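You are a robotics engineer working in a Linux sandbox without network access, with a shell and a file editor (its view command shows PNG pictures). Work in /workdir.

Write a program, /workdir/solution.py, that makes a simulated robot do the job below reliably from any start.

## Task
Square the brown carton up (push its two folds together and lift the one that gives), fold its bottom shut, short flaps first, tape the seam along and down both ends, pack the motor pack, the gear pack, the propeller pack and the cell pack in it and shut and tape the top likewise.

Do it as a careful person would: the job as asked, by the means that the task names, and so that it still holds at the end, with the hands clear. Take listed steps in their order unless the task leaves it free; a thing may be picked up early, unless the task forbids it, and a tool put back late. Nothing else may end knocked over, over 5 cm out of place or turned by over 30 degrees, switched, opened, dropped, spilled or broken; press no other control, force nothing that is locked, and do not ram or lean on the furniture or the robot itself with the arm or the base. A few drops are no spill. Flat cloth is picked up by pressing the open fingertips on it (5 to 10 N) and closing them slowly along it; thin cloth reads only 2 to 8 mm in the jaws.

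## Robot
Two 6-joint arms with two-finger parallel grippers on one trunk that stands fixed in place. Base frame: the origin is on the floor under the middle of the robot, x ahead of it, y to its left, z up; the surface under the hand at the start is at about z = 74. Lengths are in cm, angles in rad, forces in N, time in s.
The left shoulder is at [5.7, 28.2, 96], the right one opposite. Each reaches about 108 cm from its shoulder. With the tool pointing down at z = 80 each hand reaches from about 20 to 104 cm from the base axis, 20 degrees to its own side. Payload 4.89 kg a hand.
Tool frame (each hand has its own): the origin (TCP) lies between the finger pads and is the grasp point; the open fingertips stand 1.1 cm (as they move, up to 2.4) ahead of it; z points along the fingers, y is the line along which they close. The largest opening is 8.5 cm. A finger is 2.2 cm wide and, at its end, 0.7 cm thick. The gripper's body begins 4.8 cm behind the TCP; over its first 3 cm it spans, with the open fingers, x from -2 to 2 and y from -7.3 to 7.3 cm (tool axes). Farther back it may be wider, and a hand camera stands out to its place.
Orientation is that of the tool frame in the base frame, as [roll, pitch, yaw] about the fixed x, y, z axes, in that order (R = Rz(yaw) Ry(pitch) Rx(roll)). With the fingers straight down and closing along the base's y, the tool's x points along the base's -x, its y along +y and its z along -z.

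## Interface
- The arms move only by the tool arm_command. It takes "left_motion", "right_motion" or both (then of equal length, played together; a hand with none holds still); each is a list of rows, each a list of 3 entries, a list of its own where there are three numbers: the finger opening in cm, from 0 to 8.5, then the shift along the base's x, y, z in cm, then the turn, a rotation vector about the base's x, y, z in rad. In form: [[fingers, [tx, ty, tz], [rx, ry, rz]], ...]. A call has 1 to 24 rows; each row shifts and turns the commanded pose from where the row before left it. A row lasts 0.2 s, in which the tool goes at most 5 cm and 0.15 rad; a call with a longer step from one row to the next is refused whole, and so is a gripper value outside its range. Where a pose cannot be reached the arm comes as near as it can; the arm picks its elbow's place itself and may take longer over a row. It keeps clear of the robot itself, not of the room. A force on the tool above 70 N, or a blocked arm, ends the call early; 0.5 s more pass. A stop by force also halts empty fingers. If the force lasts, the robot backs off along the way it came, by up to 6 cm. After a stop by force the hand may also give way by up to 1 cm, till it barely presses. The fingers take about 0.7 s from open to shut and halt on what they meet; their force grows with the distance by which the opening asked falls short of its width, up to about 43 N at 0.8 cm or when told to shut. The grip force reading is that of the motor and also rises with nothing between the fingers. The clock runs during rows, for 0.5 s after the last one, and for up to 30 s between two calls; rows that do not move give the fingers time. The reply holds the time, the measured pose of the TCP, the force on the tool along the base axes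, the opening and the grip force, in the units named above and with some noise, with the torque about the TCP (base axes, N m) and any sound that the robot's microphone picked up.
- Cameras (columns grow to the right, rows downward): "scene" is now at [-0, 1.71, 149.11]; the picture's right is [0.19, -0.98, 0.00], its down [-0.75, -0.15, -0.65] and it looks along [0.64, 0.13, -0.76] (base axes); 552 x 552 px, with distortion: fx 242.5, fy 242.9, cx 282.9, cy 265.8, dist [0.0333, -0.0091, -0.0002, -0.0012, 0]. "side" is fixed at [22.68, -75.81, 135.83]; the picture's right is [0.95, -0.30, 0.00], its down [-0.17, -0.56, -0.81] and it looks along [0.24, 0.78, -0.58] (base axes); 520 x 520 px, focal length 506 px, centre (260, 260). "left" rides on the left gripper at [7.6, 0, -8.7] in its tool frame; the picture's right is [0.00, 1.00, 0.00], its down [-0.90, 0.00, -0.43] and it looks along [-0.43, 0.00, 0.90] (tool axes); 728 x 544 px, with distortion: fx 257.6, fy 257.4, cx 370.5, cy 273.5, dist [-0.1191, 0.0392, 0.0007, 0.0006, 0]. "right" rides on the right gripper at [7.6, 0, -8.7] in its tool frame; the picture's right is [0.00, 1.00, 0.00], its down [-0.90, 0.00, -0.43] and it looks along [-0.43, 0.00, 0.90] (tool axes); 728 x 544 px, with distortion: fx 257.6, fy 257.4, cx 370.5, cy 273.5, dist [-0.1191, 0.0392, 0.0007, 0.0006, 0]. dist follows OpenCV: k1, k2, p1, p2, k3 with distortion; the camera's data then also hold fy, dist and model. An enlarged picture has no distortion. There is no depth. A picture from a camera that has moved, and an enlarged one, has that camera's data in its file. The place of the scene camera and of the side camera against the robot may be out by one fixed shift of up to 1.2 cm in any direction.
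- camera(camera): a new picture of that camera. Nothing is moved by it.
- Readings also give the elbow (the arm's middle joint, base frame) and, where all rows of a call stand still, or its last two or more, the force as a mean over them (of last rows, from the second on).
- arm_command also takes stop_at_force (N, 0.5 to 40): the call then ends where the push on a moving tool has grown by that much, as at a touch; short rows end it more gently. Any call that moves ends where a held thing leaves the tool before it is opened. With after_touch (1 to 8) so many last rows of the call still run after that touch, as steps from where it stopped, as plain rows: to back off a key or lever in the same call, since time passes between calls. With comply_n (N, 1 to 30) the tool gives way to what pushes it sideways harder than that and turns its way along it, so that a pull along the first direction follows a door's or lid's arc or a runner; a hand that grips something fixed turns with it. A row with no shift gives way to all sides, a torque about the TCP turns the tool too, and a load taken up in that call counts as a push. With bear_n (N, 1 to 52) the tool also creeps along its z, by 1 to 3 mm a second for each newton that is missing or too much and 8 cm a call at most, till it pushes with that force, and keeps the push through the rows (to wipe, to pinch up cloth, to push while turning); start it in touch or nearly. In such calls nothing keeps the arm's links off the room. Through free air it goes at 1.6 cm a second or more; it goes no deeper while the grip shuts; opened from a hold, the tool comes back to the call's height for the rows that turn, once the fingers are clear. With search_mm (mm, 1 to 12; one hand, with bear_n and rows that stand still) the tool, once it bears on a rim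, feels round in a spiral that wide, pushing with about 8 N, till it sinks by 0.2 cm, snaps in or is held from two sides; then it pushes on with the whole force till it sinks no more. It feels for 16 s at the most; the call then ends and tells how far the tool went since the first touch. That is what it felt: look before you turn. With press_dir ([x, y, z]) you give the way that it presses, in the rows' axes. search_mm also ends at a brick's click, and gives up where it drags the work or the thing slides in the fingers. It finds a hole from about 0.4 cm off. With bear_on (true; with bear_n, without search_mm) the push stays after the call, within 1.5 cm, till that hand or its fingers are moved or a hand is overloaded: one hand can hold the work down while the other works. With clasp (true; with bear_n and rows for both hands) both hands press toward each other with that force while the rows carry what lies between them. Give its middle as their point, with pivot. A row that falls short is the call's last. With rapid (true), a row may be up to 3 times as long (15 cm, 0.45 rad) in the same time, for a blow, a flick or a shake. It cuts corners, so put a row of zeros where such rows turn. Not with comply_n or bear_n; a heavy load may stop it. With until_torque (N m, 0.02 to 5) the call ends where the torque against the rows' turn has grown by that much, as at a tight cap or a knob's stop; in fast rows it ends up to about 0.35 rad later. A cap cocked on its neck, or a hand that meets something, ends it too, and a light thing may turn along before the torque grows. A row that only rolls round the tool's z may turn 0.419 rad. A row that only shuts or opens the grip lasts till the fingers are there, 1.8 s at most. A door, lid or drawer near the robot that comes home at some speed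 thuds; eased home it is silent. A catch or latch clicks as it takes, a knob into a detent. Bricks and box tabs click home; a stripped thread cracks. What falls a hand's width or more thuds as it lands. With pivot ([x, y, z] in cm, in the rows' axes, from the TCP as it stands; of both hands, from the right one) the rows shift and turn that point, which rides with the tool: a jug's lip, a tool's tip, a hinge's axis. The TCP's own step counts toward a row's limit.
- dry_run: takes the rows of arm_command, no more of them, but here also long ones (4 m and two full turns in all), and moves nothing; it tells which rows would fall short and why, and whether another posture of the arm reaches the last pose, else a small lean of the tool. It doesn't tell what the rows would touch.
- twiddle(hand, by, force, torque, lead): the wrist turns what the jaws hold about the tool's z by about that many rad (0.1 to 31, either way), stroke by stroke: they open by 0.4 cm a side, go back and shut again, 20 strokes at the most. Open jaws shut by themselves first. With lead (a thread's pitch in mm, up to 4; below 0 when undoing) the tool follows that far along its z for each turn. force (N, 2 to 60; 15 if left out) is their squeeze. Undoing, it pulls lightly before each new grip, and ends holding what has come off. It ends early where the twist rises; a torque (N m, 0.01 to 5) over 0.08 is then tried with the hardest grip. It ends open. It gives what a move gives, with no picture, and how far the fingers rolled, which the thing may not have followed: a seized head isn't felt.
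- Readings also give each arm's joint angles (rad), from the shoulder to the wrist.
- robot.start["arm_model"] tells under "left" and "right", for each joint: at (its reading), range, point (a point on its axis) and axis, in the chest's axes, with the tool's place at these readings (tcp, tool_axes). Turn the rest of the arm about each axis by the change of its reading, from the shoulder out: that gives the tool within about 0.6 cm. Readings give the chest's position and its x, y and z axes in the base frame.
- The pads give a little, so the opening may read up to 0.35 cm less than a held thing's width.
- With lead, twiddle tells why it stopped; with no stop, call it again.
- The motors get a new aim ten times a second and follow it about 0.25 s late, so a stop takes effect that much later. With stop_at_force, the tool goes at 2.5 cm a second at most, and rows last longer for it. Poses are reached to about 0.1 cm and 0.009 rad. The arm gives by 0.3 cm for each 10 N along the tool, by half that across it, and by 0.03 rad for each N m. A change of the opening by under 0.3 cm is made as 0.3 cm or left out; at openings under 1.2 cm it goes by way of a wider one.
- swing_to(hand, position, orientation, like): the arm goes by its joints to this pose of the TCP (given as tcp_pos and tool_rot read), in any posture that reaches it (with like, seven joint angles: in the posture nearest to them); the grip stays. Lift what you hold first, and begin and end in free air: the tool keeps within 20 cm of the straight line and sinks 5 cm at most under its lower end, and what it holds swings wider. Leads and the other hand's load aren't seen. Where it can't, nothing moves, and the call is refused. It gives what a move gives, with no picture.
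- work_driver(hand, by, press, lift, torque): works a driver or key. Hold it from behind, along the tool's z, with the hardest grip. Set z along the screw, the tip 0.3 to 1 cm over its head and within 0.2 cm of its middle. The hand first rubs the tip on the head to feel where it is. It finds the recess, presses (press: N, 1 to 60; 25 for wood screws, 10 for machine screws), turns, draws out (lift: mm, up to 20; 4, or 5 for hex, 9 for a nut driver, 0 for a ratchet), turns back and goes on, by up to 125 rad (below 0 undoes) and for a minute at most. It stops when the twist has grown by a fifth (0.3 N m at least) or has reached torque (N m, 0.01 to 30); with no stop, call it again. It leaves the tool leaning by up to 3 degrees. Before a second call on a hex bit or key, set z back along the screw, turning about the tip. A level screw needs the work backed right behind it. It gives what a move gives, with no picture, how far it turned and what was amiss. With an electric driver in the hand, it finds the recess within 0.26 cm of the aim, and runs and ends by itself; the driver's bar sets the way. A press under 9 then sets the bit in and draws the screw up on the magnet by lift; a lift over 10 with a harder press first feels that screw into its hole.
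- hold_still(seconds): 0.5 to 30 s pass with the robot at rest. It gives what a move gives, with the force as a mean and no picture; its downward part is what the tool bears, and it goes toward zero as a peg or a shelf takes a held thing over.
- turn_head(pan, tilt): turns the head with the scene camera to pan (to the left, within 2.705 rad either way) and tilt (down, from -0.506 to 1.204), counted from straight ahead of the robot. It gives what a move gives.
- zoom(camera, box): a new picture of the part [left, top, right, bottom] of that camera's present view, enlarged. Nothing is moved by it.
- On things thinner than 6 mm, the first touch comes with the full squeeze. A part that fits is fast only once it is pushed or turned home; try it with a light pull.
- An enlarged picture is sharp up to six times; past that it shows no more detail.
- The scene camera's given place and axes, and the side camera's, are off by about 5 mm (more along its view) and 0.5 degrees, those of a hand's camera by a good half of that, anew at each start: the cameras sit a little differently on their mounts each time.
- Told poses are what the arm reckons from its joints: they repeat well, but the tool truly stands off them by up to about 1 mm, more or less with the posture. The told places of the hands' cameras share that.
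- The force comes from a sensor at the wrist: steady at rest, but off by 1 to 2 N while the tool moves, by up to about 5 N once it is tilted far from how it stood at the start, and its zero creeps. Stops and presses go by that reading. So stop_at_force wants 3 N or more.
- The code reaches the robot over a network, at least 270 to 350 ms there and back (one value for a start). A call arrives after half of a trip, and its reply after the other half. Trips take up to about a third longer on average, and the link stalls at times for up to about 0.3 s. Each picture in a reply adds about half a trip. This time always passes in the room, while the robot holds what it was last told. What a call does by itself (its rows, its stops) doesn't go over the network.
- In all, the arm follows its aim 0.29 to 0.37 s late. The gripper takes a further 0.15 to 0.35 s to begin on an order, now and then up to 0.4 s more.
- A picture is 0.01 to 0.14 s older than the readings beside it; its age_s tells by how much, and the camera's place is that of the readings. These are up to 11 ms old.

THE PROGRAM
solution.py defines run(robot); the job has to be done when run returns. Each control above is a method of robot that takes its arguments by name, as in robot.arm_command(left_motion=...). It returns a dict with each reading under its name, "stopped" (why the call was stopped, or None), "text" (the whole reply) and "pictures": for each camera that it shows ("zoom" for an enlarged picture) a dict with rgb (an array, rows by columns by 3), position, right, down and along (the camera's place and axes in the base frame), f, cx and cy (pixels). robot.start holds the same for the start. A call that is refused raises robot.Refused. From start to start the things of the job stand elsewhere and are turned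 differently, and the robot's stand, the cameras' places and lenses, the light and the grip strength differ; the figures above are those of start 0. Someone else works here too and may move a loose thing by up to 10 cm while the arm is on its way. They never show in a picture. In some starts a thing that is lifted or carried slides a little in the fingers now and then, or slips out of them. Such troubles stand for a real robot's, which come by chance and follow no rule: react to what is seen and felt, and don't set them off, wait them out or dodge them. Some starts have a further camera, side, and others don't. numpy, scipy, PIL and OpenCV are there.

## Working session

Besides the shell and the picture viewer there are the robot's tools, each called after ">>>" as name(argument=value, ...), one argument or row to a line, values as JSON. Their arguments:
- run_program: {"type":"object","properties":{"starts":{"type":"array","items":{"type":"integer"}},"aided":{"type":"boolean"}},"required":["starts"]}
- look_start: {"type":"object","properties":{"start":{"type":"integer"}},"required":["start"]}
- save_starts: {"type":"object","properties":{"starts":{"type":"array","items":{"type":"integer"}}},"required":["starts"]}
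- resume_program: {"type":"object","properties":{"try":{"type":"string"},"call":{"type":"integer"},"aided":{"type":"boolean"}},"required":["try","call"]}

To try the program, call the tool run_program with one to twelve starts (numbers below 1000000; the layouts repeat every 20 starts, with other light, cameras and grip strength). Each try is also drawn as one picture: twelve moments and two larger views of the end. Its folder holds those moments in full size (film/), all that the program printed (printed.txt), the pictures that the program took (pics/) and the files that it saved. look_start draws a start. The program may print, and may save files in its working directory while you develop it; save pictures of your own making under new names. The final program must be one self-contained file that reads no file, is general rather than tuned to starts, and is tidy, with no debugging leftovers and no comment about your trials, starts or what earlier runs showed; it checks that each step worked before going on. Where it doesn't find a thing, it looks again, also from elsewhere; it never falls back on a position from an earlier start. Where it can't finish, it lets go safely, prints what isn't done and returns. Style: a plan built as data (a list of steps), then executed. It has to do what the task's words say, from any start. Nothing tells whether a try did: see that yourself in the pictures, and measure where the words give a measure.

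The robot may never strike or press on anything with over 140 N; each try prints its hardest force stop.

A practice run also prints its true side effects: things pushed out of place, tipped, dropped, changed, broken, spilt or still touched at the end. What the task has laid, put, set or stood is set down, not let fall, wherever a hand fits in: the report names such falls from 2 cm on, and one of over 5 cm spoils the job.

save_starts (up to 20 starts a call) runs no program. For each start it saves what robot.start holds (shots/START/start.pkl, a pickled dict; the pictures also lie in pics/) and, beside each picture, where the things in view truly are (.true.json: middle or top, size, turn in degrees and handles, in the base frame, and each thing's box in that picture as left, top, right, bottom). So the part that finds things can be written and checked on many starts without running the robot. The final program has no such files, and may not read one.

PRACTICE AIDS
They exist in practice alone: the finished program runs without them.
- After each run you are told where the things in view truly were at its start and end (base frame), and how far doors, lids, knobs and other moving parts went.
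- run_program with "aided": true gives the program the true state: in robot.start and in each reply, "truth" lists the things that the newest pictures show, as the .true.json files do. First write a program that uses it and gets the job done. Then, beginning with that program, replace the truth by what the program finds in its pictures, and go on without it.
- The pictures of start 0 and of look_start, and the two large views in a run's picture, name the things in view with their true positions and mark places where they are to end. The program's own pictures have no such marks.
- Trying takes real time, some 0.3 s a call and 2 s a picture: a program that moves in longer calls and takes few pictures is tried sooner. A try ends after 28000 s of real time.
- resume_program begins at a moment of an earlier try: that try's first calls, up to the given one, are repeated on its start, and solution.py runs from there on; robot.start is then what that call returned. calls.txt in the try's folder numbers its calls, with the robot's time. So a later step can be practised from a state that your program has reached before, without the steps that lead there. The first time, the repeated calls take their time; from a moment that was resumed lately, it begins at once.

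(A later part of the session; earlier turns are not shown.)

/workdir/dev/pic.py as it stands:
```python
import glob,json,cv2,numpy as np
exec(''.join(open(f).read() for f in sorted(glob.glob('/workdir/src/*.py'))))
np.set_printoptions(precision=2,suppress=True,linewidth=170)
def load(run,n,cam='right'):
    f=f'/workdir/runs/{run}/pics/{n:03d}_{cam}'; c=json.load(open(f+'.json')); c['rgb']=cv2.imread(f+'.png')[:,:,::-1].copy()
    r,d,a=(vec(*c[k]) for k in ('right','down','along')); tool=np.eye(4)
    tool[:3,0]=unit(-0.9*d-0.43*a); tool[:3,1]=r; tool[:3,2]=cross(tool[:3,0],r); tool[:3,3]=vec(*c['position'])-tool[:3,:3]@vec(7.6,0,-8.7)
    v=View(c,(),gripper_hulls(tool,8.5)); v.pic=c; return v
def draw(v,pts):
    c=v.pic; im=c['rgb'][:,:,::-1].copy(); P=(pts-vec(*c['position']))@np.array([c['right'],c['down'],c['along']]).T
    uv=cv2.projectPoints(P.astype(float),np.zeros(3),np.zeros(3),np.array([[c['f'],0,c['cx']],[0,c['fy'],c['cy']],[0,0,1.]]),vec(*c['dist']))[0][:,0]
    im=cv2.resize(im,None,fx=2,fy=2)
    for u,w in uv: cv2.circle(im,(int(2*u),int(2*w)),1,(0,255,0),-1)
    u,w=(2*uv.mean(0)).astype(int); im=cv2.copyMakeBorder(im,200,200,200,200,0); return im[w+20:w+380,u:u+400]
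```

>>> run_program(
  starts=[424,425,426,427,428,429,430,431,432,433,434,435],
)

```text
start 424: the program ran to its end; ended at 930 s after 375 calls; force stops 0; side effects: none; picture: runs/104_start424/film.png
truly, at the start (base frame, cm): brown carton middle [54.7, -7.9, 74.2], turned -115.0 degrees; motor pack middle [61.5, 35.1, 75.9], turned -42.0 degrees; brown carton inside top [51.1, -6.2, 81.8], turned -115.0 degrees; gear pack middle [55.4, 28.5, 75.7], turned -42.0 degrees; propeller pack middle [70.4, 27.1, 75.6], turned -42.0 degrees; cell pack middle [64.4, 20.4, 76.0], turned -42.0 degrees; brown carton left top flap middle [63.2, -8.5, 74.8], turned to 0.0 degrees (shut 90.0, open 0.0); brown carton front top flap middle [62.3, -11.4, 74.2], turned to 0.0 degrees (shut 90.0, open 0.0); carton leaflet middle [84.1, -12.7, 87.3], turned -94.0 degrees; brown carton left wall middle [56.0, -5.2, 74.8], turned to 2.0 degrees (shut 90.0, open 0.0); brown carton back top flap middle [56.0, -25.0, 75.1], turned to 0.0 degrees (shut 90.0, open 0.0); brown carton back wall middle [48.4, -21.5, 75.1], turned to 178.0 degrees (shut 90.0, open 0.0); brown carton left bottom flap middle [48.7, -1.8, 74.8], turned to 0.0 degrees (shut 90.0, open 0.0); brown carton front bottom flap middle [47.1, -4.4, 74.2], turned to 0.0 degrees (shut 90.0, open 0.0); packing tray middle [62.9, 27.8, 74.7], turned -132.0 degrees; brown carton back bottom flap middle [40.8, -18.0, 75.1], turned to 0.0 degrees (shut 90.0, open 0.0)
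truly, at the end (base frame, cm): brown carton middle [57.7, -22.1, 78.7], turned -119.0 degrees; motor pack middle [53.1, -14.6, 76.2], turned -119.0 degrees; brown carton inside top [51.0, -18.3, 74.8], turned -119.0 degrees; gear pack middle [48.4, -23.1, 76.0], turned -120.0 degrees; propeller pack middle [53.0, -14.6, 78.9], turned -119.0 degrees; cell pack middle [48.6, -22.8, 78.9], turned -120.0 degrees; brown carton right top flap middle [47.4, -24.5, 82.9], turned to 89.9 degrees (shut 90.0, open 0.0)
truly, parts that move: brown carton left top flap turns from 90 (shut) to 0 (open) degrees: 0 at the start, 0 to 91.5 on the way, 89.9 at the end; brown carton front top flap turns from 90 (shut) to 0 (open) degrees: 0 at the start, -15.9 to 90.3 on the way, 90.2 at the end; brown carton left wall turns from 90 (shut) to 0 (open) degrees: 2 at the start, 2 to 135 on the way, 87.6 at the end; brown carton back top flap turns from 90 (shut) to 0 (open) degrees: 0 at the start, 0 to 90.2 on the way, 90.2 at the end; brown carton back wall turns from 90 (shut) to 0 (open) degrees: 178 at the start, 45 to 178 on the way, 92.4 at the end; brown carton left bottom flap turns from 90 (shut) to 0 (open) degrees: 0 at the start, 0 to 96.4 on the way, 89.7 at the end; brown carton front bottom flap turns from 90 (shut) to 0 (open) degrees: 0 at the start, 0 to 90.3 on the way, 90 at the end; brown carton back bottom flap turns from 90 (shut) to 0 (open) degrees: 0 at the start, -12.6 to 90.3 on the way, 90 at the end
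Done.

start 425: the program ran to its end; ended at 869 s after 370 calls; force stops 0; side effects: none; picture: runs/104_start425/film.png
truly, at the start (base frame, cm): brown carton middle [46.5, -19.2, 74.2], turned -87.0 degrees; motor pack middle [47.3, 16.5, 75.9], turned -15.0 degrees; brown carton inside top [42.5, -19.3, 81.8], turned -87.0 degrees; gear pack middle [45.0, 7.8, 75.7], turned -15.0 degrees; propeller pack middle [58.9, 13.4, 75.6], turned -15.0 degrees; cell pack middle [56.7, 4.7, 76.0], turned -15.0 degrees; brown carton back top flap middle [55.5, -33.8, 75.1], turned to 0.0 degrees (shut 90.0, open 0.0); brown carton right top flap middle [55.3, -36.8, 74.4], turned to -0.0 degrees (shut 90.0, open 0.0); brown carton back wall middle [47.2, -34.1, 75.1], turned to 178.0 degrees (shut 90.0, open 0.0); brown carton right wall middle [47.3, -37.2, 74.4], turned to 2.0 degrees (shut 90.0, open 0.0); brown carton back bottom flap middle [38.8, -34.5, 75.1], turned to 0.0 degrees (shut 90.0, open 0.0); brown carton right bottom flap middle [39.3, -37.5, 74.4], turned to -0.0 degrees (shut 90.0, open 0.0); packing tray middle [52.0, 10.6, 74.7], turned -105.0 degrees; brown carton front top flap middle [54.9, -18.8, 74.2], turned to 0.0 degrees (shut 90.0, open 0.0); blue tape gun middle [52.9, -63.1, 76.9], turned -25.0 degrees; brown carton left top flap middle [54.3, -15.8, 74.8], turned to 0.0 degrees (shut 90.0, open 0.0)
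truly, at the end (base frame, cm): brown carton middle [58.1, -26.2, 78.7], turned -116.0 degrees; motor pack middle [53.2, -19.3, 76.2], turned 63.0 degrees; brown carton inside top [51.2, -22.8, 74.8], turned -116.0 degrees; gear pack middle [48.8, -27.5, 76.0], turned -116.0 degrees; propeller pack middle [53.2, -19.0, 78.9], turned 63.0 degrees; cell pack middle [49.0, -27.6, 78.9], turned -115.0 degrees; brown carton right top flap middle [47.9, -29.2, 82.9], turned to 89.9 degrees (shut 90.0, open 0.0); brown carton right wall middle [46.3, -32.7, 78.7], turned to 87.5 degrees (shut 90.0, open 0.0)
truly, parts that move: brown carton back top flap turns from 90 (shut) to 0 (open) degrees: 0 at the start, 0 to 90.3 on the way, 90.1 at the end; brown carton right top flap turns from 90 (shut) to 0 (open) degrees: -0 at the start, -0 to 96.7 on the way, 89.9 at the end; brown carton back wall turns from 90 (shut) to 0 (open) degrees: 178 at the start, 45 to 178 on the way, 92.5 at the end; brown carton right wall turns from 90 (shut) to 0 (open) degrees: 2 at the start, 2 to 135 on the way, 87.5 at the end; brown carton back bottom flap turns from 90 (shut) to 0 (open) degrees: 0 at the start, -13.6 to 90.3 on the way, 90 at the end; brown carton right bottom flap turns from 90 (shut) to 0 (open) degrees: -0 at the start, -0 to 93.7 on the way, 89.7 at the end; brown carton front top flap turns from 90 (shut) to 0 (open) degrees: 0 at the start, -14.5 to 90.3 on the way, 90.2 at the end; brown carton left top flap turns from 90 (shut) to 0 (open) degrees: 0 at the start, 0 to 96.2 on the way, 89.9 at the end
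Done.

start 426: the program ran to its end; ended at 1033 s after 404 calls; force stops 0; side effects: none; picture: runs/104_start426/film.png
truly, at the start (base frame, cm): brown carton middle [60.8, -29.4, 74.2], turned -101.0 degrees; motor pack middle [65.4, 11.3, 75.9], turned -82.0 degrees; brown carton inside top [56.9, -28.7, 81.8], turned -101.0 degrees; gear pack middle [56.5, 10.0, 75.7], turned -82.0 degrees; propeller pack middle [67.1, -0.6, 75.6], turned -82.0 degrees; cell pack middle [58.2, -1.9, 76.0], turned -82.0 degrees; brown carton back top flap middle [66.3, -45.7, 75.1], turned to 0.0 degrees (shut 90.0, open 0.0); brown carton back wall middle [58.0, -44.2, 75.1], turned to 178.0 degrees (shut 90.0, open 0.0); brown carton back bottom flap middle [49.8, -42.6, 75.1], turned to 0.0 degrees (shut 90.0, open 0.0); packing tray middle [61.8, 4.7, 74.7], turned -172.0 degrees; blue tape gun middle [64.2, -68.9, 76.9], turned -16.0 degrees; brown carton front top flap middle [69.0, -31.0, 74.2], turned to 0.0 degrees (shut 90.0, open 0.0); brown carton left top flap middle [69.2, -27.9, 74.8], turned to 0.0 degrees (shut 90.0, open 0.0); brown carton left wall middle [61.3, -26.5, 74.8], turned to 2.0 degrees (shut 90.0, open 0.0); brown carton front bottom flap middle [52.5, -27.9, 74.2], turned to 0.0 degrees (shut 90.0, open 0.0); brown carton left bottom flap middle [53.5, -25.0, 74.8], turned to 0.0 degrees (shut 90.0, open 0.0)
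truly, at the end (base frame, cm): brown carton middle [60.1, -31.9, 78.7], turned -135.0 degrees; motor pack middle [57.9, -23.5, 76.2], turned -135.0 degrees; brown carton inside top [54.7, -26.5, 74.8], turned -135.0 degrees; gear pack middle [51.1, -30.2, 76.0], turned -136.0 degrees; propeller pack middle [57.8, -23.5, 78.9], turned -135.0 degrees; cell pack middle [51.1, -30.1, 78.9], turned -137.0 degrees; brown carton right top flap middle [49.5, -31.4, 82.9], turned to 90.0 degrees (shut 90.0, open 0.0); brown carton right wall middle [46.8, -34.2, 78.7], turned to 87.5 degrees (shut 90.0, open 0.0); brown carton front top flap middle [57.4, -29.2, 83.3], turned to 90.1 degrees (shut 90.0, open 0.0)
truly, parts that move: brown carton back top flap turns from 90 (shut) to 0 (open) degrees: 0 at the start, 0 to 90.3 on the way, 90.3 at the end; brown carton back wall turns from 90 (shut) to 0 (open) degrees: 178 at the start, 45 to 178 on the way, 92.5 at the end; brown carton back bottom flap turns from 90 (shut) to 0 (open) degrees: 0 at the start, -13.9 to 90.3 on the way, 90 at the end; brown carton front top flap turns from 90 (shut) to 0 (open) degrees: 0 at the start, -14.5 to 90.3 on the way, 90.1 at the end; brown carton left top flap turns from 90 (shut) to 0 (open) degrees: 0 at the start, 0 to 90.9 on the way, 89.9 at the end; brown carton left wall turns from 90 (shut) to 0 (open) degrees: 2 at the start, 2 to 135 on the way, 87.5 at the end; brown carton front bottom flap turns from 90 (shut) to 0 (open) degrees: 0 at the start, 0 to 90.3 on the way, 90 at the end; brown carton left bottom flap turns from 90 (shut) to 0 (open) degrees: 0 at the start, 0 to 91.7 on the way, 89.7 at the end
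Could not pack the gear pack: what the left hand held has slipped out.
Could not pack the gear pack: what the left hand held has slipped out.
Done.

start 427: the program ran to its end; ended at 1043 s after 445 calls; force stops 0; side effects: none; picture: runs/104_start427/film.png
truly, at the start (base frame, cm): brown carton middle [40.5, -20.0, 74.2], turned -90.0 degrees; motor pack middle [50.3, 18.6, 75.9], turned -54.0 degrees; brown carton inside top [36.5, -20.0, 81.8], turned -90.0 degrees; gear pack middle [43.0, 13.4, 75.7], turned -54.0 degrees; propeller pack middle [57.4, 8.9, 75.6], turned -54.0 degrees; cell pack middle [50.0, 3.6, 76.0], turned -54.0 degrees; carton leaflet middle [70.5, -27.5, 87.3], turned -90.0 degrees; brown carton back top flap middle [48.9, -35.0, 75.1], turned to 0.0 degrees (shut 90.0, open 0.0); brown carton right top flap middle [48.5, -38.0, 74.4], turned to -0.0 degrees (shut 90.0, open 0.0); brown carton back wall middle [40.5, -35.0, 75.1], turned to 178.0 degrees (shut 90.0, open 0.0); brown carton front top flap middle [48.9, -20.0, 74.2], turned to 0.0 degrees (shut 90.0, open 0.0); brown carton right wall middle [40.5, -38.0, 74.4], turned to 2.0 degrees (shut 90.0, open 0.0); brown carton left top flap middle [48.5, -17.0, 74.8], turned to 0.0 degrees (shut 90.0, open 0.0); brown carton left wall middle [40.5, -17.0, 74.8], turned to 2.0 degrees (shut 90.0, open 0.0); brown carton back bottom flap middle [32.1, -35.0, 75.1], turned to 0.0 degrees (shut 90.0, open 0.0); brown carton right bottom flap middle [32.5, -38.0, 74.4], turned to -0.0 degrees (shut 90.0, open 0.0)
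truly, at the end (base frame, cm): brown carton middle [50.3, -26.4, 78.7], turned -120.0 degrees; motor pack middle [45.9, -19.1, 76.2], turned -120.0 degrees; brown carton inside top [43.6, -22.6, 74.8], turned -120.0 degrees; gear pack middle [41.0, -27.4, 76.0], turned -120.0 degrees; propeller pack middle [45.9, -19.1, 78.9], turned -120.0 degrees; cell pack middle [41.1, -27.4, 78.9], turned -121.0 degrees; brown carton right top flap middle [39.9, -28.8, 82.9], turned to 90.0 degrees (shut 90.0, open 0.0); brown carton front top flap middle [47.0, -24.5, 83.3], turned to 90.2 degrees (shut 90.0, open 0.0); brown carton right wall middle [38.2, -32.1, 78.7], turned to 87.6 degrees (shut 90.0, open 0.0)
truly, parts that move: brown carton back top flap turns from 90 (shut) to 0 (open) degrees: 0 at the start, 0 to 90.3 on the way, 90.3 at the end; brown carton right top flap turns from 90 (shut) to 0 (open) degrees: -0 at the start, -0 to 97.5 on the way, 90 at the end; brown carton back wall turns from 90 (shut) to 0 (open) degrees: 178 at the start, 45 to 178 on the way, 92.4 at the end; brown carton front top flap turns from 90 (shut) to 0 (open) degrees: 0 at the start, -15.5 to 90.3 on the way, 90.2 at the end; brown carton right wall turns from 90 (shut) to 0 (open) degrees: 2 at the start, 2 to 135 on the way, 87.6 at the end; brown carton left top flap turns from 90 (shut) to 0 (open) degrees: 0 at the start, 0 to 96.9 on the way, 90 at the end; brown carton left wall turns from 90 (shut) to 0 (open) degrees: 2 at the start, 2 to 135 on the way, 87.6 at the end; brown carton back bottom flap turns from 90 (shut) to 0 (open) degrees: 0 at the start, -12.5 to 90.3 on the way, 90 at the end
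Could not tape the bottom: the tape did not take hold on the carton's end.
Done.

start 428: the program ran to its end; ended at 856 s after 357 calls; force stops 0; side effects: none; picture: runs/104_start428/film.png
truly, at the start (base frame, cm): brown carton middle [49.0, -13.7, 74.2], turned -91.0 degrees; motor pack middle [55.6, 19.9, 75.9], turned -20.0 degrees; brown carton inside top [45.0, -13.6, 81.8], turned -91.0 degrees; gear pack middle [52.6, 11.4, 75.7], turned -20.0 degrees; propeller pack middle [66.9, 15.9, 75.6], turned -20.0 degrees; cell pack middle [63.9, 7.4, 76.0], turned -20.0 degrees; packing tray middle [59.8, 13.6, 74.7], turned -110.0 degrees; brown carton back top flap middle [57.2, -28.8, 75.1], turned to 0.0 degrees (shut 90.0, open 0.0); brown carton right top flap middle [56.7, -31.8, 74.4], turned to -0.0 degrees (shut 90.0, open 0.0); brown carton back wall middle [48.8, -28.7, 75.1], turned to 178.0 degrees (shut 90.0, open 0.0); brown carton right wall middle [48.8, -31.7, 74.4], turned to 2.0 degrees (shut 90.0, open 0.0); carton leaflet middle [84.1, -23.6, 87.3], turned -96.0 degrees; brown carton back bottom flap middle [40.4, -28.5, 75.1], turned to 0.0 degrees (shut 90.0, open 0.0); brown carton right bottom flap middle [40.8, -31.6, 74.4], turned to -0.0 degrees (shut 90.0, open 0.0); brown carton front top flap middle [57.4, -13.8, 74.2], turned to 0.0 degrees (shut 90.0, open 0.0); brown carton left top flap middle [57.0, -10.8, 74.8], turned to 0.0 degrees (shut 90.0, open 0.0)
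truly, at the end (base frame, cm): brown carton middle [58.7, -26.4, 78.7], turned -120.0 degrees; motor pack middle [54.2, -19.1, 76.2], turned 60.0 degrees; brown carton inside top [52.1, -22.5, 74.8], turned -120.0 degrees; gear pack middle [49.6, -26.6, 76.0], turned -119.0 degrees; propeller pack middle [54.3, -19.1, 78.9], turned 60.0 degrees; cell pack middle [49.5, -26.9, 78.9], turned -29.0 degrees; brown carton right top flap middle [48.3, -28.7, 82.9], turned to 89.9 degrees (shut 90.0, open 0.0); brown carton right wall middle [46.5, -32.0, 78.7], turned to 87.6 degrees (shut 90.0, open 0.0)
truly, parts that move: brown carton back top flap turns from 90 (shut) to 0 (open) degrees: 0 at the start, 0 to 90.1 on the way, 90.1 at the end; brown carton right top flap turns from 90 (shut) to 0 (open) degrees: -0 at the start, -0 to 92.8 on the way, 89.9 at the end; brown carton back wall turns from 90 (shut) to 0 (open) degrees: 178 at the start, 45 to 178 on the way, 92.4 at the end; brown carton right wall turns from 90 (shut) to 0 (open) degrees: 2 at the start, 2 to 135 on the way, 87.6 at the end; brown carton back bottom flap turns from 90 (shut) to 0 (open) degrees: 0 at the start, -12.9 to 90.3 on the way, 90 at the end; brown carton right bottom flap turns from 90 (shut) to 0 (open) degrees: -0 at the start, -0 to 91.3 on the way, 89.7 at the end; brown carton front top flap turns from 90 (shut) to 0 (open) degrees: 0 at the start, -14.5 to 90.3 on the way, 90.2 at the end; brown carton left top flap turns from 90 (shut) to 0 (open) degrees: 0 at the start, 0 to 92.1 on the way, 89.9 at the end
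Done.

start 429: the program ran to its end; ended at 848 s after 362 calls; force stops 0; side effects: none; picture: runs/104_start429/film.png
truly, at the start (base frame, cm): brown carton middle [51.3, -16.1, 74.2], turned -83.0 degrees; motor pack middle [59.0, 3.3, 75.9], turned 160.0 degrees; brown carton inside top [47.4, -16.6, 81.8], turned -83.0 degrees; gear pack middle [62.1, 11.7, 75.7], turned 160.0 degrees; propeller pack middle [47.7, 7.5, 75.6], turned 160.0 degrees; cell pack middle [50.8, 15.9, 76.0], turned 160.0 degrees; brown carton back top flap middle [61.4, -30.0, 75.1], turned to 0.0 degrees (shut 90.0, open 0.0); brown carton back wall middle [53.1, -31.0, 75.1], turned to 178.0 degrees (shut 90.0, open 0.0); packing tray middle [54.9, 9.6, 74.7], turned 70.0 degrees; brown carton front top flap middle [59.6, -15.1, 74.2], turned to 0.0 degrees (shut 90.0, open 0.0); brown carton back bottom flap middle [44.8, -32.0, 75.1], turned to 0.0 degrees (shut 90.0, open 0.0); brown carton left top flap middle [58.9, -12.2, 74.8], turned to 0.0 degrees (shut 90.0, open 0.0); brown carton right bottom flap middle [45.5, -34.9, 74.4], turned to -0.0 degrees (shut 90.0, open 0.0); brown carton left wall middle [50.9, -13.1, 74.8], turned to 2.0 degrees (shut 90.0, open 0.0); carton leaflet middle [84.0, -22.5, 87.3], turned -91.0 degrees; brown carton front bottom flap middle [43.0, -17.1, 74.2], turned to 0.0 degrees (shut 90.0, open 0.0)
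truly, at the end (base frame, cm): brown carton middle [56.2, -27.9, 78.7], turned -121.0 degrees; motor pack middle [51.7, -20.5, 76.2], turned -121.0 degrees; brown carton inside top [49.6, -23.9, 74.8], turned -121.0 degrees; gear pack middle [47.0, -28.4, 76.0], turned 59.0 degrees; propeller pack middle [51.7, -20.4, 78.9], turned -121.0 degrees; cell pack middle [47.1, -28.3, 78.9], turned 148.0 degrees; brown carton right top flap middle [45.7, -29.9, 82.9], turned to 90.0 degrees (shut 90.0, open 0.0); brown carton right wall middle [43.9, -33.2, 78.7], turned to 87.5 degrees (shut 90.0, open 0.0); brown carton front top flap middle [52.9, -25.9, 83.3], turned to 90.3 degrees (shut 90.0, open 0.0)
truly, parts that move: brown carton back top flap turns from 90 (shut) to 0 (open) degrees: 0 at the start, 0 to 90.3 on the way, 90.3 at the end; brown carton back wall turns from 90 (shut) to 0 (open) degrees: 178 at the start, 45 to 178 on the way, 92.5 at the end; brown carton front top flap turns from 90 (shut) to 0 (open) degrees: 0 at the start, -16.2 to 90.3 on the way, 90.3 at the end; brown carton back bottom flap turns from 90 (shut) to 0 (open) degrees: 0 at the start, -14.2 to 90.3 on the way, 90 at the end; brown carton left top flap turns from 90 (shut) to 0 (open) degrees: 0 at the start, 0 to 91.6 on the way, 90 at the end; brown carton right bottom flap turns from 90 (shut) to 0 (open) degrees: -0 at the start, -0 to 92.2 on the way, 89.7 at the end; brown carton left wall turns from 90 (shut) to 0 (open) degrees: 2 at the start, 2 to 135 on the way, 87.5 at the end; brown carton front bottom flap turns from 90 (shut) to 0 (open) degrees: 0 at the start, 0 to 90.3 on the way, 90 at the end
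Done.

start 430: the program ran to its end; ended at 1056 s after 451 calls; force stops 0; side effects: none; picture: runs/104_start430/film.png
truly, at the start (base frame, cm): brown carton middle [52.4, -9.2, 74.2], turned -82.0 degrees; motor pack middle [52.7, 19.4, 75.9], turned 49.0 degrees; brown carton inside top [48.5, -9.7, 81.8], turned -82.0 degrees; gear pack middle [59.5, 13.5, 75.7], turned 49.0 degrees; propeller pack middle [60.6, 28.4, 75.6], turned 49.0 degrees; cell pack middle [67.4, 22.5, 76.0], turned 49.0 degrees; brown carton back top flap middle [62.8, -22.9, 75.1], turned to 0.0 degrees (shut 90.0, open 0.0); packing tray middle [60.0, 20.9, 74.7], turned -41.0 degrees; brown carton back wall middle [54.4, -24.0, 75.1], turned to 178.0 degrees (shut 90.0, open 0.0); brown carton back bottom flap middle [46.1, -25.2, 75.1], turned to 0.0 degrees (shut 90.0, open 0.0); brown carton front top flap middle [60.7, -8.0, 74.2], turned to 0.0 degrees (shut 90.0, open 0.0); brown carton left top flap middle [59.9, -5.1, 74.8], turned to 0.0 degrees (shut 90.0, open 0.0); brown carton left wall middle [52.0, -6.2, 74.8], turned to 2.0 degrees (shut 90.0, open 0.0); blue tape gun middle [72.6, -56.1, 76.9], turned 3.0 degrees; brown carton front bottom flap middle [44.1, -10.3, 74.2], turned to 0.0 degrees (shut 90.0, open 0.0); brown carton left bottom flap middle [44.1, -7.3, 74.8], turned to 0.0 degrees (shut 90.0, open 0.0)
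truly, at the end (base frame, cm): brown carton middle [62.0, -25.4, 78.7], turned -123.0 degrees; motor pack middle [57.7, -17.8, 76.2], turned 58.0 degrees; brown carton inside top [55.5, -21.3, 74.8], turned -123.0 degrees; gear pack middle [52.9, -25.1, 76.0], turned 57.0 degrees; propeller pack middle [57.7, -17.8, 78.9], turned 58.0 degrees; cell pack middle [52.8, -25.5, 78.9], turned 59.0 degrees; brown carton right top flap middle [51.5, -27.2, 82.9], turned to 90.0 degrees (shut 90.0, open 0.0)
truly, parts that move: brown carton back top flap turns from 90 (shut) to 0 (open) degrees: 0 at the start, 0 to 90.3 on the way, 90.3 at the end; brown carton back wall turns from 90 (shut) to 0 (open) degrees: 178 at the start, 45 to 178 on the way, 92.4 at the end; brown carton back bottom flap turns from 90 (shut) to 0 (open) degrees: 0 at the start, -14.3 to 90.3 on the way, 90 at the end; brown carton front top flap turns from 90 (shut) to 0 (open) degrees: 0 at the start, -14.6 to 90.3 on the way, 90.2 at the end; brown carton left top flap turns from 90 (shut) to 0 (open) degrees: 0 at the start, 0 to 98.2 on the way, 90 at the end; brown carton left wall turns from 90 (shut) to 0 (open) degrees: 2 at the start, 2 to 135 on the way, 87.6 at the end; brown carton front bottom flap turns from 90 (shut) to 0 (open) degrees: 0 at the start, 0 to 90.3 on the way, 90 at the end; brown carton left bottom flap turns from 90 (shut) to 0 (open) degrees: 0 at the start, 0 to 94 on the way, 89.7 at the end
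Could not tape the bottom: the tape did not take hold on the carton's end.
Done.

start 431: the program ran to its end; ended at 987 s after 379 calls; force stops 0; side effects: none; picture: runs/104_start431/film.png
truly, at the start (base frame, cm): brown carton middle [52.7, -28.2, 74.2], turned -90.0 degrees; motor pack middle [71.9, 9.4, 75.9], turned -117.0 degrees; brown carton inside top [48.8, -28.2, 81.8], turned -90.0 degrees; gear pack middle [63.9, 13.4, 75.7], turned -117.0 degrees; propeller pack middle [66.5, -1.4, 75.6], turned -117.0 degrees; cell pack middle [58.5, 2.7, 76.0], turned -117.0 degrees; packing tray middle [65.2, 6.0, 74.7], turned 153.0 degrees; brown carton back bottom flap middle [44.5, -43.2, 75.1], turned to 0.0 degrees (shut 90.0, open 0.0); brown carton back wall middle [52.9, -43.2, 75.1], turned to 178.0 degrees (shut 90.0, open 0.0); brown carton right bottom flap middle [44.9, -46.2, 74.4], turned to -0.0 degrees (shut 90.0, open 0.0); brown carton right wall middle [52.9, -46.2, 74.4], turned to 2.0 degrees (shut 90.0, open 0.0); brown carton front bottom flap middle [44.4, -28.2, 74.2], turned to 0.0 degrees (shut 90.0, open 0.0); brown carton left bottom flap middle [44.7, -25.2, 74.8], turned to 0.0 degrees (shut 90.0, open 0.0); brown carton left wall middle [52.7, -25.2, 74.8], turned to 2.0 degrees (shut 90.0, open 0.0); brown carton back top flap middle [61.2, -43.1, 75.1], turned to 0.0 degrees (shut 90.0, open 0.0); brown carton right top flap middle [60.9, -46.1, 74.4], turned to -0.0 degrees (shut 90.0, open 0.0)
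truly, at the end (base frame, cm): brown carton middle [55.0, -27.8, 78.7], turned -120.0 degrees; motor pack middle [50.6, -20.6, 76.2], turned -121.0 degrees; brown carton inside top [48.4, -24.0, 74.8], turned -120.0 degrees; gear pack middle [45.7, -28.9, 76.0], turned -119.0 degrees; propeller pack middle [50.4, -20.6, 78.9], turned -120.0 degrees; cell pack middle [45.7, -28.7, 78.9], turned -121.0 degrees; brown carton right top flap middle [44.7, -30.1, 82.9], turned to 90.0 degrees (shut 90.0, open 0.0); brown carton right wall middle [42.9, -33.5, 78.7], turned to 87.5 degrees (shut 90.0, open 0.0); brown carton front top flap middle [51.7, -25.9, 83.3], turned to 90.3 degrees (shut 90.0, open 0.0); brown carton back top flap middle [44.7, -22.6, 83.3], turned to 90.3 degrees (shut 90.0, open 0.0)
truly, parts that move: brown carton back bottom flap turns from 90 (shut) to 0 (open) degrees: 0 at the start, -13.7 to 90.3 on the way, 90 at the end; brown carton back wall turns from 90 (shut) to 0 (open) degrees: 178 at the start, 45 to 178 on the way, 92.5 at the end; brown carton right bottom flap turns from 90 (shut) to 0 (open) degrees: -0 at the start, -0 to 92.1 on the way, 89.7 at the end; brown carton right wall turns from 90 (shut) to 0 (open) degrees: 2 at the start, 2 to 135 on the way, 87.5 at the end; brown carton front bottom flap turns from 90 (shut) to 0 (open) degrees: 0 at the start, 0 to 90.3 on the way, 90 at the end; brown carton left bottom flap turns from 90 (shut) to 0 (open) degrees: 0 at the start, 0 to 90 on the way, 89.7 at the end; brown carton left wall turns from 90 (shut) to 0 (open) degrees: 2 at the start, 2 to 135 on the way, 87.5 at the end; brown carton back top flap turns from 90 (shut) to 0 (open) degrees: 0 at the start, 0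 to 90.3 on the way, 90.3 at the end
Done.

start 432: the program ran to its end; ended at 900 s after 372 calls; force stops 0; side effects: none; picture: runs/104_start432/film.png
truly, at the start (base frame, cm): brown carton middle [55.5, -28.3, 74.2], turned -111.0 degrees; motor pack middle [59.5, -0.8, 75.9], turned 92.0 degrees; brown carton inside top [51.8, -26.9, 81.8], turned -111.0 degrees; gear pack middle [68.5, -0.4, 75.7], turned 92.0 degrees; propeller pack middle [59.1, 11.2, 75.6], turned 92.0 degrees; cell pack middle [68.1, 11.6, 76.0], turned 92.0 degrees; packing tray middle [63.8, 5.4, 74.7], turned 2.0 degrees; brown carton back top flap middle [57.9, -45.3, 75.1], turned to 0.0 degrees (shut 90.0, open 0.0); brown carton back wall middle [50.1, -42.3, 75.1], turned to 178.0 degrees (shut 90.0, open 0.0); brown carton right top flap middle [56.4, -48.0, 74.4], turned to -0.0 degrees (shut 90.0, open 0.0); brown carton right wall middle [49.0, -45.1, 74.4], turned to 2.0 degrees (shut 90.0, open 0.0); brown carton front top flap middle [63.3, -31.3, 74.2], turned to 0.0 degrees (shut 90.0, open 0.0); brown carton left top flap middle [64.0, -28.4, 74.8], turned to 0.0 degrees (shut 90.0, open 0.0); brown carton back bottom flap middle [42.3, -39.2, 75.1], turned to 0.0 degrees (shut 90.0, open 0.0); brown carton left wall middle [56.6, -25.5, 74.8], turned to 2.0 degrees (shut 90.0, open 0.0); brown carton right bottom flap middle [41.5, -42.2, 74.4], turned to -0.0 degrees (shut 90.0, open 0.0)
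truly, at the end (base frame, cm): brown carton middle [56.7, -32.1, 78.7], turned -127.0 degrees; motor pack middle [53.2, -24.2, 76.2], turned 53.0 degrees; brown carton inside top [50.6, -27.5, 74.8], turned -127.0 degrees; gear pack middle [47.4, -31.7, 76.0], turned 53.0 degrees; propeller pack middle [53.3, -24.0, 78.9], turned 53.0 degrees; cell pack middle [47.4, -31.7, 78.9], turned 52.0 degrees; brown carton right top flap middle [46.2, -33.1, 82.9], turned to 89.9 degrees (shut 90.0, open 0.0); brown carton right wall middle [44.0, -36.2, 78.7], turned to 87.6 degrees (shut 90.0, open 0.0); brown carton front top flap middle [53.7, -29.8, 83.3], turned to 90.2 degrees (shut 90.0, open 0.0); brown carton back top flap middle [47.2, -25.6, 83.3], turned to 90.2 degrees (shut 90.0, open 0.0)
truly, parts that move: brown carton back top flap turns from 90 (shut) to 0 (open) degrees: 0 at the start, 0 to 90.3 on the way, 90.2 at the end; brown carton back wall turns from 90 (shut) to 0 (open) degrees: 178 at the start, 45 to 178 on the way, 92.4 at the end; brown carton right top flap turns from 90 (shut) to 0 (open) degrees: -0 at the start, -0 to 97 on the way, 89.9 at the end; brown carton right wall turns from 90 (shut) to 0 (open) degrees: 2 at the start, 2 to 135 on the way, 87.6 at the end; brown carton front top flap turns from 90 (shut) to 0 (open) degrees: 0 at the start, -14.5 to 90.3 on the way, 90.2 at the end; brown carton left top flap turns from 90 (shut) to 0 (open) degrees: 0 at the start, 0 to 96.9 on the way, 89.9 at the end; brown carton back bottom flap turns from 90 (shut) to 0 (open) degrees: 0 at the start, -13 to 90.3 on the way, 90 at the end; brown carton left wall turns from 90 (shut) to 0 (open) degrees: 2 at the start, 2 to 135 on the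 way, 87.6 at the end
Done.

start 433: the program ran to its end; ended at 1038 s after 447 calls; force stops 0; side effects: none; picture: runs/104_start433/film.png
truly, at the start (base frame, cm): brown carton middle [48.3, -24.2, 74.2], turned -89.0 degrees; motor pack middle [36.5, 12.5, 75.9], turned 27.0 degrees; brown carton inside top [44.3, -24.2, 81.8], turned -89.0 degrees; gear pack middle [40.6, 4.5, 75.7], turned 27.0 degrees; propeller pack middle [47.1, 18.0, 75.6], turned 27.0 degrees; cell pack middle [51.3, 10.1, 76.0], turned 27.0 degrees; packing tray middle [43.9, 11.3, 74.7], turned -63.0 degrees; brown carton back top flap middle [56.8, -39.1, 75.1], turned to 0.0 degrees (shut 90.0, open 0.0); blue tape gun middle [46.5, -55.8, 76.9], turned -18.0 degrees; brown carton back wall middle [48.4, -39.2, 75.1], turned to 178.0 degrees (shut 90.0, open 0.0); brown carton right wall middle [48.5, -42.2, 74.4], turned to 2.0 degrees (shut 90.0, open 0.0); brown carton right bottom flap middle [40.5, -42.2, 74.4], turned to -0.0 degrees (shut 90.0, open 0.0); brown carton back bottom flap middle [40.0, -39.2, 75.1], turned to 0.0 degrees (shut 90.0, open 0.0); carton leaflet middle [79.2, -24.6, 87.3], turned -85.0 degrees; brown carton front top flap middle [56.7, -24.1, 74.2], turned to 0.0 degrees (shut 90.0, open 0.0); brown carton left top flap middle [56.3, -21.1, 74.8], turned to 0.0 degrees (shut 90.0, open 0.0)
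truly, at the end (base frame, cm): brown carton middle [52.3, -26.9, 78.7], turned -118.0 degrees; motor pack middle [47.5, -19.8, 76.2], turned 62.0 degrees; brown carton inside top [45.5, -23.3, 74.8], turned -118.0 degrees; gear pack middle [43.0, -28.1, 76.0], turned 62.0 degrees; propeller pack middle [47.5, -19.7, 78.9], turned 62.0 degrees; cell pack middle [43.0, -28.1, 78.9], turned 62.0 degrees; brown carton right top flap middle [42.0, -29.5, 82.9], turned to 89.9 degrees (shut 90.0, open 0.0); brown carton right wall middle [40.3, -33.0, 78.7], turned to 87.5 degrees (shut 90.0, open 0.0); brown carton front top flap middle [48.9, -25.1, 83.3], turned to 90.2 degrees (shut 90.0, open 0.0); blue tape gun middle [46.1, -55.7, 76.9], turned -18.0 degrees
truly, parts that move: brown carton back top flap turns from 90 (shut) to 0 (open) degrees: 0 at the start, 0 to 90 on the way, 90 at the end; brown carton back wall turns from 90 (shut) to 0 (open) degrees: 178 at the start, 45 to 178 on the way, 92.5 at the end; brown carton right wall turns from 90 (shut) to 0 (open) degrees: 2 at the start, 2 to 135 on the way, 87.5 at the end; brown carton right bottom flap turns from 90 (shut) to 0 (open) degrees: -0 at the start, -0 to 96.6 on the way, 89.7 at the end; brown carton back bottom flap turns from 90 (shut) to 0 (open) degrees: 0 at the start, -13.2 to 90.3 on the way, 90 at the end; brown carton front top flap turns from 90 (shut) to 0 (open) degrees: 0 at the start, -14.6 to 90.3 on the way, 90.2 at the end; brown carton left top flap turns from 90 (shut) to 0 (open) degrees: 0 at the start, 0 to 96.3 on the way, 89.9 at the end; brown carton left wall turns from 90 (shut) to 0 (open) degrees: 2 at the start, 2 to 135 on the way, 87.5 at the end
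Could not tape the top: the tape did not take hold on the carton's end.
Done.

start 434: the program ran to its end; ended at 1015 s after 433 calls; force stops 0; side effects: none; picture: runs/104_start434/film.png
truly, at the start (base frame, cm): brown carton middle [46.3, -21.2, 74.2], turned -83.0 degrees; motor pack middle [54.5, 1.5, 75.9], turned 136.0 degrees; brown carton inside top [42.4, -21.7, 81.8], turned -83.0 degrees; gear pack middle [60.7, 8.0, 75.7], turned 136.0 degrees; propeller pack middle [45.9, 9.9, 75.6], turned 136.0 degrees; cell pack middle [52.1, 16.4, 76.0], turned 136.0 degrees; brown carton back top flap middle [56.5, -35.1, 75.1], turned to 0.0 degrees (shut 90.0, open 0.0); brown carton back wall middle [48.2, -36.1, 75.1], turned to 178.0 degrees (shut 90.0, open 0.0); packing tray middle [53.3, 9.0, 74.7], turned 46.0 degrees; brown carton front top flap middle [54.6, -20.2, 74.2], turned to 0.0 degrees (shut 90.0, open 0.0); brown carton back bottom flap middle [39.9, -37.1, 75.1], turned to 0.0 degrees (shut 90.0, open 0.0); brown carton left top flap middle [53.9, -17.3, 74.8], turned to 0.0 degrees (shut 90.0, open 0.0); brown carton left wall middle [45.9, -18.2, 74.8], turned to 2.0 degrees (shut 90.0, open 0.0); brown carton front bottom flap middle [38.0, -22.3, 74.2], turned to 0.0 degrees (shut 90.0, open 0.0); blue tape gun middle [51.5, -61.3, 76.9], turned -1.0 degrees; brown carton left bottom flap middle [38.0, -19.2, 74.8], turned to 0.0 degrees (shut 90.0, open 0.0)
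truly, at the end (base frame, cm): brown carton middle [57.0, -31.0, 78.7], turned -128.0 degrees; motor pack middle [53.7, -22.6, 76.2], turned -129.0 degrees; brown carton inside top [50.9, -26.3, 74.8], turned -128.0 degrees; gear pack middle [48.0, -30.3, 76.0], turned 52.0 degrees; propeller pack middle [53.8, -22.6, 78.9], turned -128.0 degrees; cell pack middle [48.1, -30.1, 78.9], turned 53.0 degrees; brown carton right top flap middle [46.4, -31.8, 82.9], turned to 89.9 degrees (shut 90.0, open 0.0); brown carton right wall middle [44.1, -34.9, 78.7], turned to 87.6 degrees (shut 90.0, open 0.0); brown carton front top flap middle [54.0, -28.7, 83.3], turned to 90.2 degrees (shut 90.0, open 0.0); brown carton back top flap middle [47.5, -24.4, 83.3], turned to 90.2 degrees (shut 90.0, open 0.0)
truly, parts that move: brown carton back top flap turns from 90 (shut) to 0 (open) degrees: 0 at the start, 0 to 90.2 on the way, 90.2 at the end; brown carton back wall turns from 90 (shut) to 0 (open) degrees: 178 at the start, 45 to 178 on the way, 92.4 at the end; brown carton front top flap turns from 90 (shut) to 0 (open) degrees: 0 at the start, -17 to 90.3 on the way, 90.2 at the end; brown carton back bottom flap turns from 90 (shut) to 0 (open) degrees: 0 at the start, -14.1 to 90.3 on the way, 90 at the end; brown carton left top flap turns from 90 (shut) to 0 (open) degrees: 0 at the start, 0 to 95.3 on the way, 89.9 at the end; brown carton left wall turns from 90 (shut) to 0 (open) degrees: 2 at the start, 2 to 135 on the way, 87.6 at the end; brown carton front bottom flap turns from 90 (shut) to 0 (open) degrees: 0 at the start, 0 to 90.3 on the way, 90 at the end; brown carton left bottom flap turns from 90 (shut) to 0 (open) degrees: 0 at the start, 0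 to 91.8 on the way, 89.7 at the end
Could not tape the bottom: the strip has parted on the seam.
Done.

start 435: the program ran to its end; ended at 859 s after 366 calls; force stops 0; side effects: none; picture: runs/104_start435/film.png
truly, at the start (base frame, cm): brown carton middle [48.0, -20.9, 74.2], turned -84.0 degrees; motor pack middle [59.1, 2.8, 75.9], turned 171.0 degrees; brown carton inside top [44.0, -21.3, 81.8], turned -84.0 degrees; gear pack middle [60.5, 11.6, 75.7], turned 171.0 degrees; propeller pack middle [47.2, 4.7, 75.6], turned 171.0 degrees; cell pack middle [48.7, 13.6, 76.0], turned 171.0 degrees; packing tray middle [53.9, 8.2, 74.7], turned 81.0 degrees; brown carton back wall middle [49.6, -35.8, 75.1], turned to 178.0 degrees (shut 90.0, open 0.0); brown carton back top flap middle [58.0, -34.8, 75.1], turned to 0.0 degrees (shut 90.0, open 0.0); brown carton back bottom flap middle [41.3, -36.7, 75.1], turned to 0.0 degrees (shut 90.0, open 0.0); brown carton left wall middle [47.6, -17.9, 74.8], turned to 2.0 degrees (shut 90.0, open 0.0); brown carton front top flap middle [56.3, -19.9, 74.2], turned to 0.0 degrees (shut 90.0, open 0.0); brown carton left top flap middle [55.6, -17.0, 74.8], turned to 0.0 degrees (shut 90.0, open 0.0); brown carton front bottom flap middle [39.6, -21.8, 74.2], turned to 0.0 degrees (shut 90.0, open 0.0); brown carton left bottom flap middle [39.7, -18.8, 74.8], turned to 0.0 degrees (shut 90.0, open 0.0); blue tape gun middle [65.7, -60.6, 76.9], turned -12.0 degrees
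truly, at the end (base frame, cm): brown carton middle [58.8, -27.8, 78.7], turned -123.0 degrees; motor pack middle [54.9, -20.2, 76.2], turned -123.0 degrees; brown carton inside top [52.3, -23.7, 74.8], turned -123.0 degrees; gear pack middle [49.8, -27.6, 76.0], turned 58.0 degrees; propeller pack middle [54.7, -20.3, 78.9], turned -123.0 degrees; cell pack middle [49.6, -27.9, 78.9], turned 58.0 degrees; brown carton right top flap middle [48.3, -29.6, 82.9], turned to 90.0 degrees (shut 90.0, open 0.0); brown carton right wall middle [46.4, -32.9, 78.7], turned to 87.6 degrees (shut 90.0, open 0.0)
truly, parts that move: brown carton back wall turns from 90 (shut) to 0 (open) degrees: 178 at the start, 45 to 178 on the way, 92.4 at the end; brown carton back top flap turns from 90 (shut) to 0 (open) degrees: 0 at the start, 0 to 90.3 on the way, 90.3 at the end; brown carton back bottom flap turns from 90 (shut) to 0 (open) degrees: 0 at the start, -12.6 to 90.3 on the way, 90 at the end; brown carton left wall turns from 90 (shut) to 0 (open) degrees: 2 at the start, 2 to 135 on the way, 87.6 at the end; brown carton front top flap turns from 90 (shut) to 0 (open) degrees: 0 at the start, -17.3 to 90.3 on the way, 90.3 at the end; brown carton left top flap turns from 90 (shut) to 0 (open) degrees: 0 at the start, 0 to 96.2 on the way, 90 at the end; brown carton front bottom flap turns from 90 (shut) to 0 (open) degrees: 0 at the start, 0 to 90.3 on the way, 90 at the end; brown carton left bottom flap turns from 90 (shut) to 0 (open) degrees: 0 at the start, 0 to 93.1 on the way, 89.7 at the end
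Done.
```

```bash
cd /workdir && md5sum solution.py backup/solution_104.py && cat dev/sheet.py dev/walls.py dev/legs.py && python3 dev/sheet.py 104 && cp pics/m.png pics/sheet104.png && python3 dev/walls.py 104 && cp pics/m.png pics/walls104.png
```

```text
0c118576b4d30cd6449105601e9e52b0  solution.py
0c118576b4d30cd6449105601e9e52b0  backup/solution_104.py
"""sheet.py RUN : for each start of a run, the hand cameras' tape pictures (bottom, top) and the end view"""
import sys,glob,json,cv2,numpy as np,os
rows=[]
for d in sorted(x for r in sys.argv[1:] for x in glob.glob(f'/workdir/runs/{r}*')):
    P=[(int(os.path.basename(f).split('_')[0]),os.path.basename(f).split('_')[1][:-4],f) for f in glob.glob(d+'/pics/*.png')]; P.sort()
    def cam(f): return json.load(open(f[:-4]+'.json'))
    pairs=[]
    for a,b in zip(P,P[1:]):
        if (a[1],b[1])==('left','right') and b[0]-a[0]>1:
            A,B=cam(a[2]),cam(b[2]); g=np.linalg.norm(np.array(A['position'])-B['position'])
            if 30<g<75 and abs(A['position'][2]-B['position'][2])<12 and max(A['position'][2],B['position'][2])<126: pairs.append((a[2],b[2]))
    print(os.path.basename(d),[(os.path.basename(a)[:3],os.path.basename(b)[:3]) for a,b in pairs])
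    fs=[*(pairs[-2] if len(pairs)>1 else (None,None)),*pairs[-1]] if pairs else [None]*4
    T=[cv2.resize(cv2.imread(f)[150:400,240:500],(200,192),interpolation=cv2.INTER_AREA) if f else np.zeros((192,200,3),np.uint8) for f in fs]
    cv2.putText(T[0],d.split('start')[1],(4,20),0,0.7,(255,255,255),2); rows.append(np.hstack(T))
if len(rows)>4:
    if len(rows)%2: rows.append(rows[0]*0)
    rows=[np.hstack(rows[i:i+2]) for i in range(0,len(rows),2)]
cv2.imwrite('/workdir/pics/m.png',np.vstack(rows))
"""walls.py RUN... : the two end walls after the top's taping, flattened (12 px a cm; ticks every cm below the top)"""
import sys,os
exec(open('/workdir/dev/pic.py').read())
from multiprocessing import Pool
def last_pair(d):
    P=sorted((int(os.path.basename(f).split('_')[0]),os.path.basename(f).split('_')[1][:-4],f) for f in glob.glob(d+'/pics/*.png'))
    out=[]
    for a,b in zip(P,P[1:]):
        if (a[1],b[1])==('left','right') and b[0]-a[0]>1:
            A,B=(json.load(open(x[2][:-4]+'.json'))['position'] for x in (a,b))
            if 30<np.linalg.norm(np.array(A)-B)<75 and abs(A[2]-B[2])<12 and max(A[2],B[2])<126: out.append((a[0],b[0]))
    return out[-1]
def flat(v,top,end,k=12):
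    y,z=np.meshgrid(np.arange(-5.5,5.5,1/k),np.arange(0.5,-10,-1/k)); pts=carried(top,np.stack([np.full(y.size,end*10.7),y.ravel(),z.ravel()],1))
    c=v.pic; P=(pts-vec(*c['position']))@np.array([c['right'],c['down'],c['along']]).T
    uv=cv2.projectPoints(P.astype(float),np.zeros(3),np.zeros(3),np.array([[c['f'],0,c['cx']],[0,c['fy'],c['cy']],[0,0,1.]]),vec(*c['dist']))[0][:,0].astype(np.float32).reshape(*y.shape,2)
    im=cv2.remap(c['rgb'][:,:,::-1].copy(),uv[...,0],uv[...,1],cv2.INTER_CUBIC).astype(float)
    im=np.clip(im*170/np.median(im[20:100,:20].reshape(-1,3),0).max(),0,255).astype(np.uint8).copy()
    for cm in range(10): cv2.line(im,(0,int((cm+.5)*k)),(10 if cm%5==0 else 5,int((cm+.5)*k)),(255,255,255),1)
    return im
def work(d):
    run=os.path.basename(d); a,b=last_pair(d); V=[load(run,a,'left'),load(run,b,'right')]
    eye=[v.position for v in V]; g=eye[0]-eye[1]; yaw=np.degrees(np.arctan2(g[1],g[0])); mid=(eye[0]+eye[1])/2
    c=Carton(place(*mid[:2],yaw),3,4); c=c.at(c.find(V,10,25,1.2,0.15)[0]); ims=[]; tops=[]
    for v,end in zip(V,(1,-1)):
        top=top_of(c.find([v],3,8,0.8,0.15)[0],c.height); ims.append(flat(v,top,end)); tops.append(top)
    im=np.hstack(ims); cv2.putText(im,run.split('start')[1],(14,118),0,0.5,(255,255,255),2)
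    return im,(run,a,b,tops)
if __name__=='__main__':
    D=sorted(x for r in sys.argv[1:] for x in glob.glob(f'/workdir/runs/{r}*') if '090_start367' not in x)
    R=Pool(2).map(work,D); ims=[r[0] for r in R]
    import pickle; pickle.dump([r[1] for r in R],open('/tmp/walls.pkl','wb'))
    while len(ims)%6: ims.append(ims[0]*0)
    cv2.imwrite('/workdir/pics/m.png',np.vstack([np.hstack(ims[i:i+6]) for i in range(0,len(ims),6)]))
import sys,os,pickle
exec(open('/workdir/dev/pic.py').read())
from multiprocessing import Pool
def pairs(d):
    P=sorted((int(os.path.basename(f).split('_')[0]),os.path.basename(f).split('_')[1][:-4],f) for f in glob.glob(d+'/pics/*.png')); out=[]
    for a,b in zip(P,P[1:]):
        if (a[1],b[1])==('left','right') and b[0]-a[0]>1:
            A,B=(json.load(open(x[2][:-4]+'.json'))['position'] for x in (a,b))
            if 30<np.linalg.norm(np.array(A)-B)<75 and abs(A[2]-B[2])<12 and max(A[2],B[2])<126 and a[0]>140: out.append((a[0],b[0]))
    return out
ZS=np.arange(1,7.1,0.25)
def profile(v,top,pts):
    left,*lane,right=(v.shades(carried(top,np.array(pts)+Y*y)) for y in (-5,-1.6,-0.8,0,0.8,1.6,5))
    return np.array(lane)-(left+right)/2
def work(d):
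    run=os.path.basename(d); out=[]
    for a,b in pairs(d):
        V=[load(run,a,'left'),load(run,b,'right')]; eye=[v.position for v in V]; g=eye[0]-eye[1]; yaw=np.degrees(np.arctan2(g[1],g[0])); mid=(eye[0]+eye[1])/2
        best=max(((c,*c.find(V,10,25,1.2,0.15)) for c in (Carton(place(*mid[:2],yaw),3,4),Carton(place(*mid[:2],yaw),1,2))),key=lambda e:e[2])
        if best[2]<0.25: continue
        c=best[0].at(best[1])
        for v,end in zip(V,(1,-1)):
            top=top_of(c.find([v],3,8,0.8,0.15)[0],c.height)
            out.append((run,a,c.turns,end,profile(v,top,[(end*10.7,0,-z) for z in ZS]),profile(v,top,[(end*x,0,0) for x in np.arange(0.5,9.6,0.5)])))
    return out
if __name__=='__main__':
    D=sorted(x for r in sys.argv[1:] for x in glob.glob(f'/workdir/runs/{r}*'))
    pickle.dump([e for r in Pool(2).map(work,D) for e in r],open('/tmp/legs.pkl','wb'))
104_start424 [('188', '191'), ('418', '420')]
104_start425 [('091', '093'), ('175', '178'), ('413', '415')]
104_start426 [('164', '166'), ('449', '451')]
104_start427 [('259', '261'), ('492', '494')]
104_start428 [('168', '170'), ('400', '402')]
104_start429 [('104', '106'), ('175', '178'), ('404', '406')]
104_start430 [('257', '259'), ('495', '497')]
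104_start431 [('187', '189'), ('425', '428')]
104_start432 [('166', '169'), ('415', '417')]
104_start433 [('197', '200'), ('493', '495')]
104_start434 [('091', '093'), ('249', '251'), ('479', '481')]
104_start435 [('170', '173'), ('408', '410')]
```

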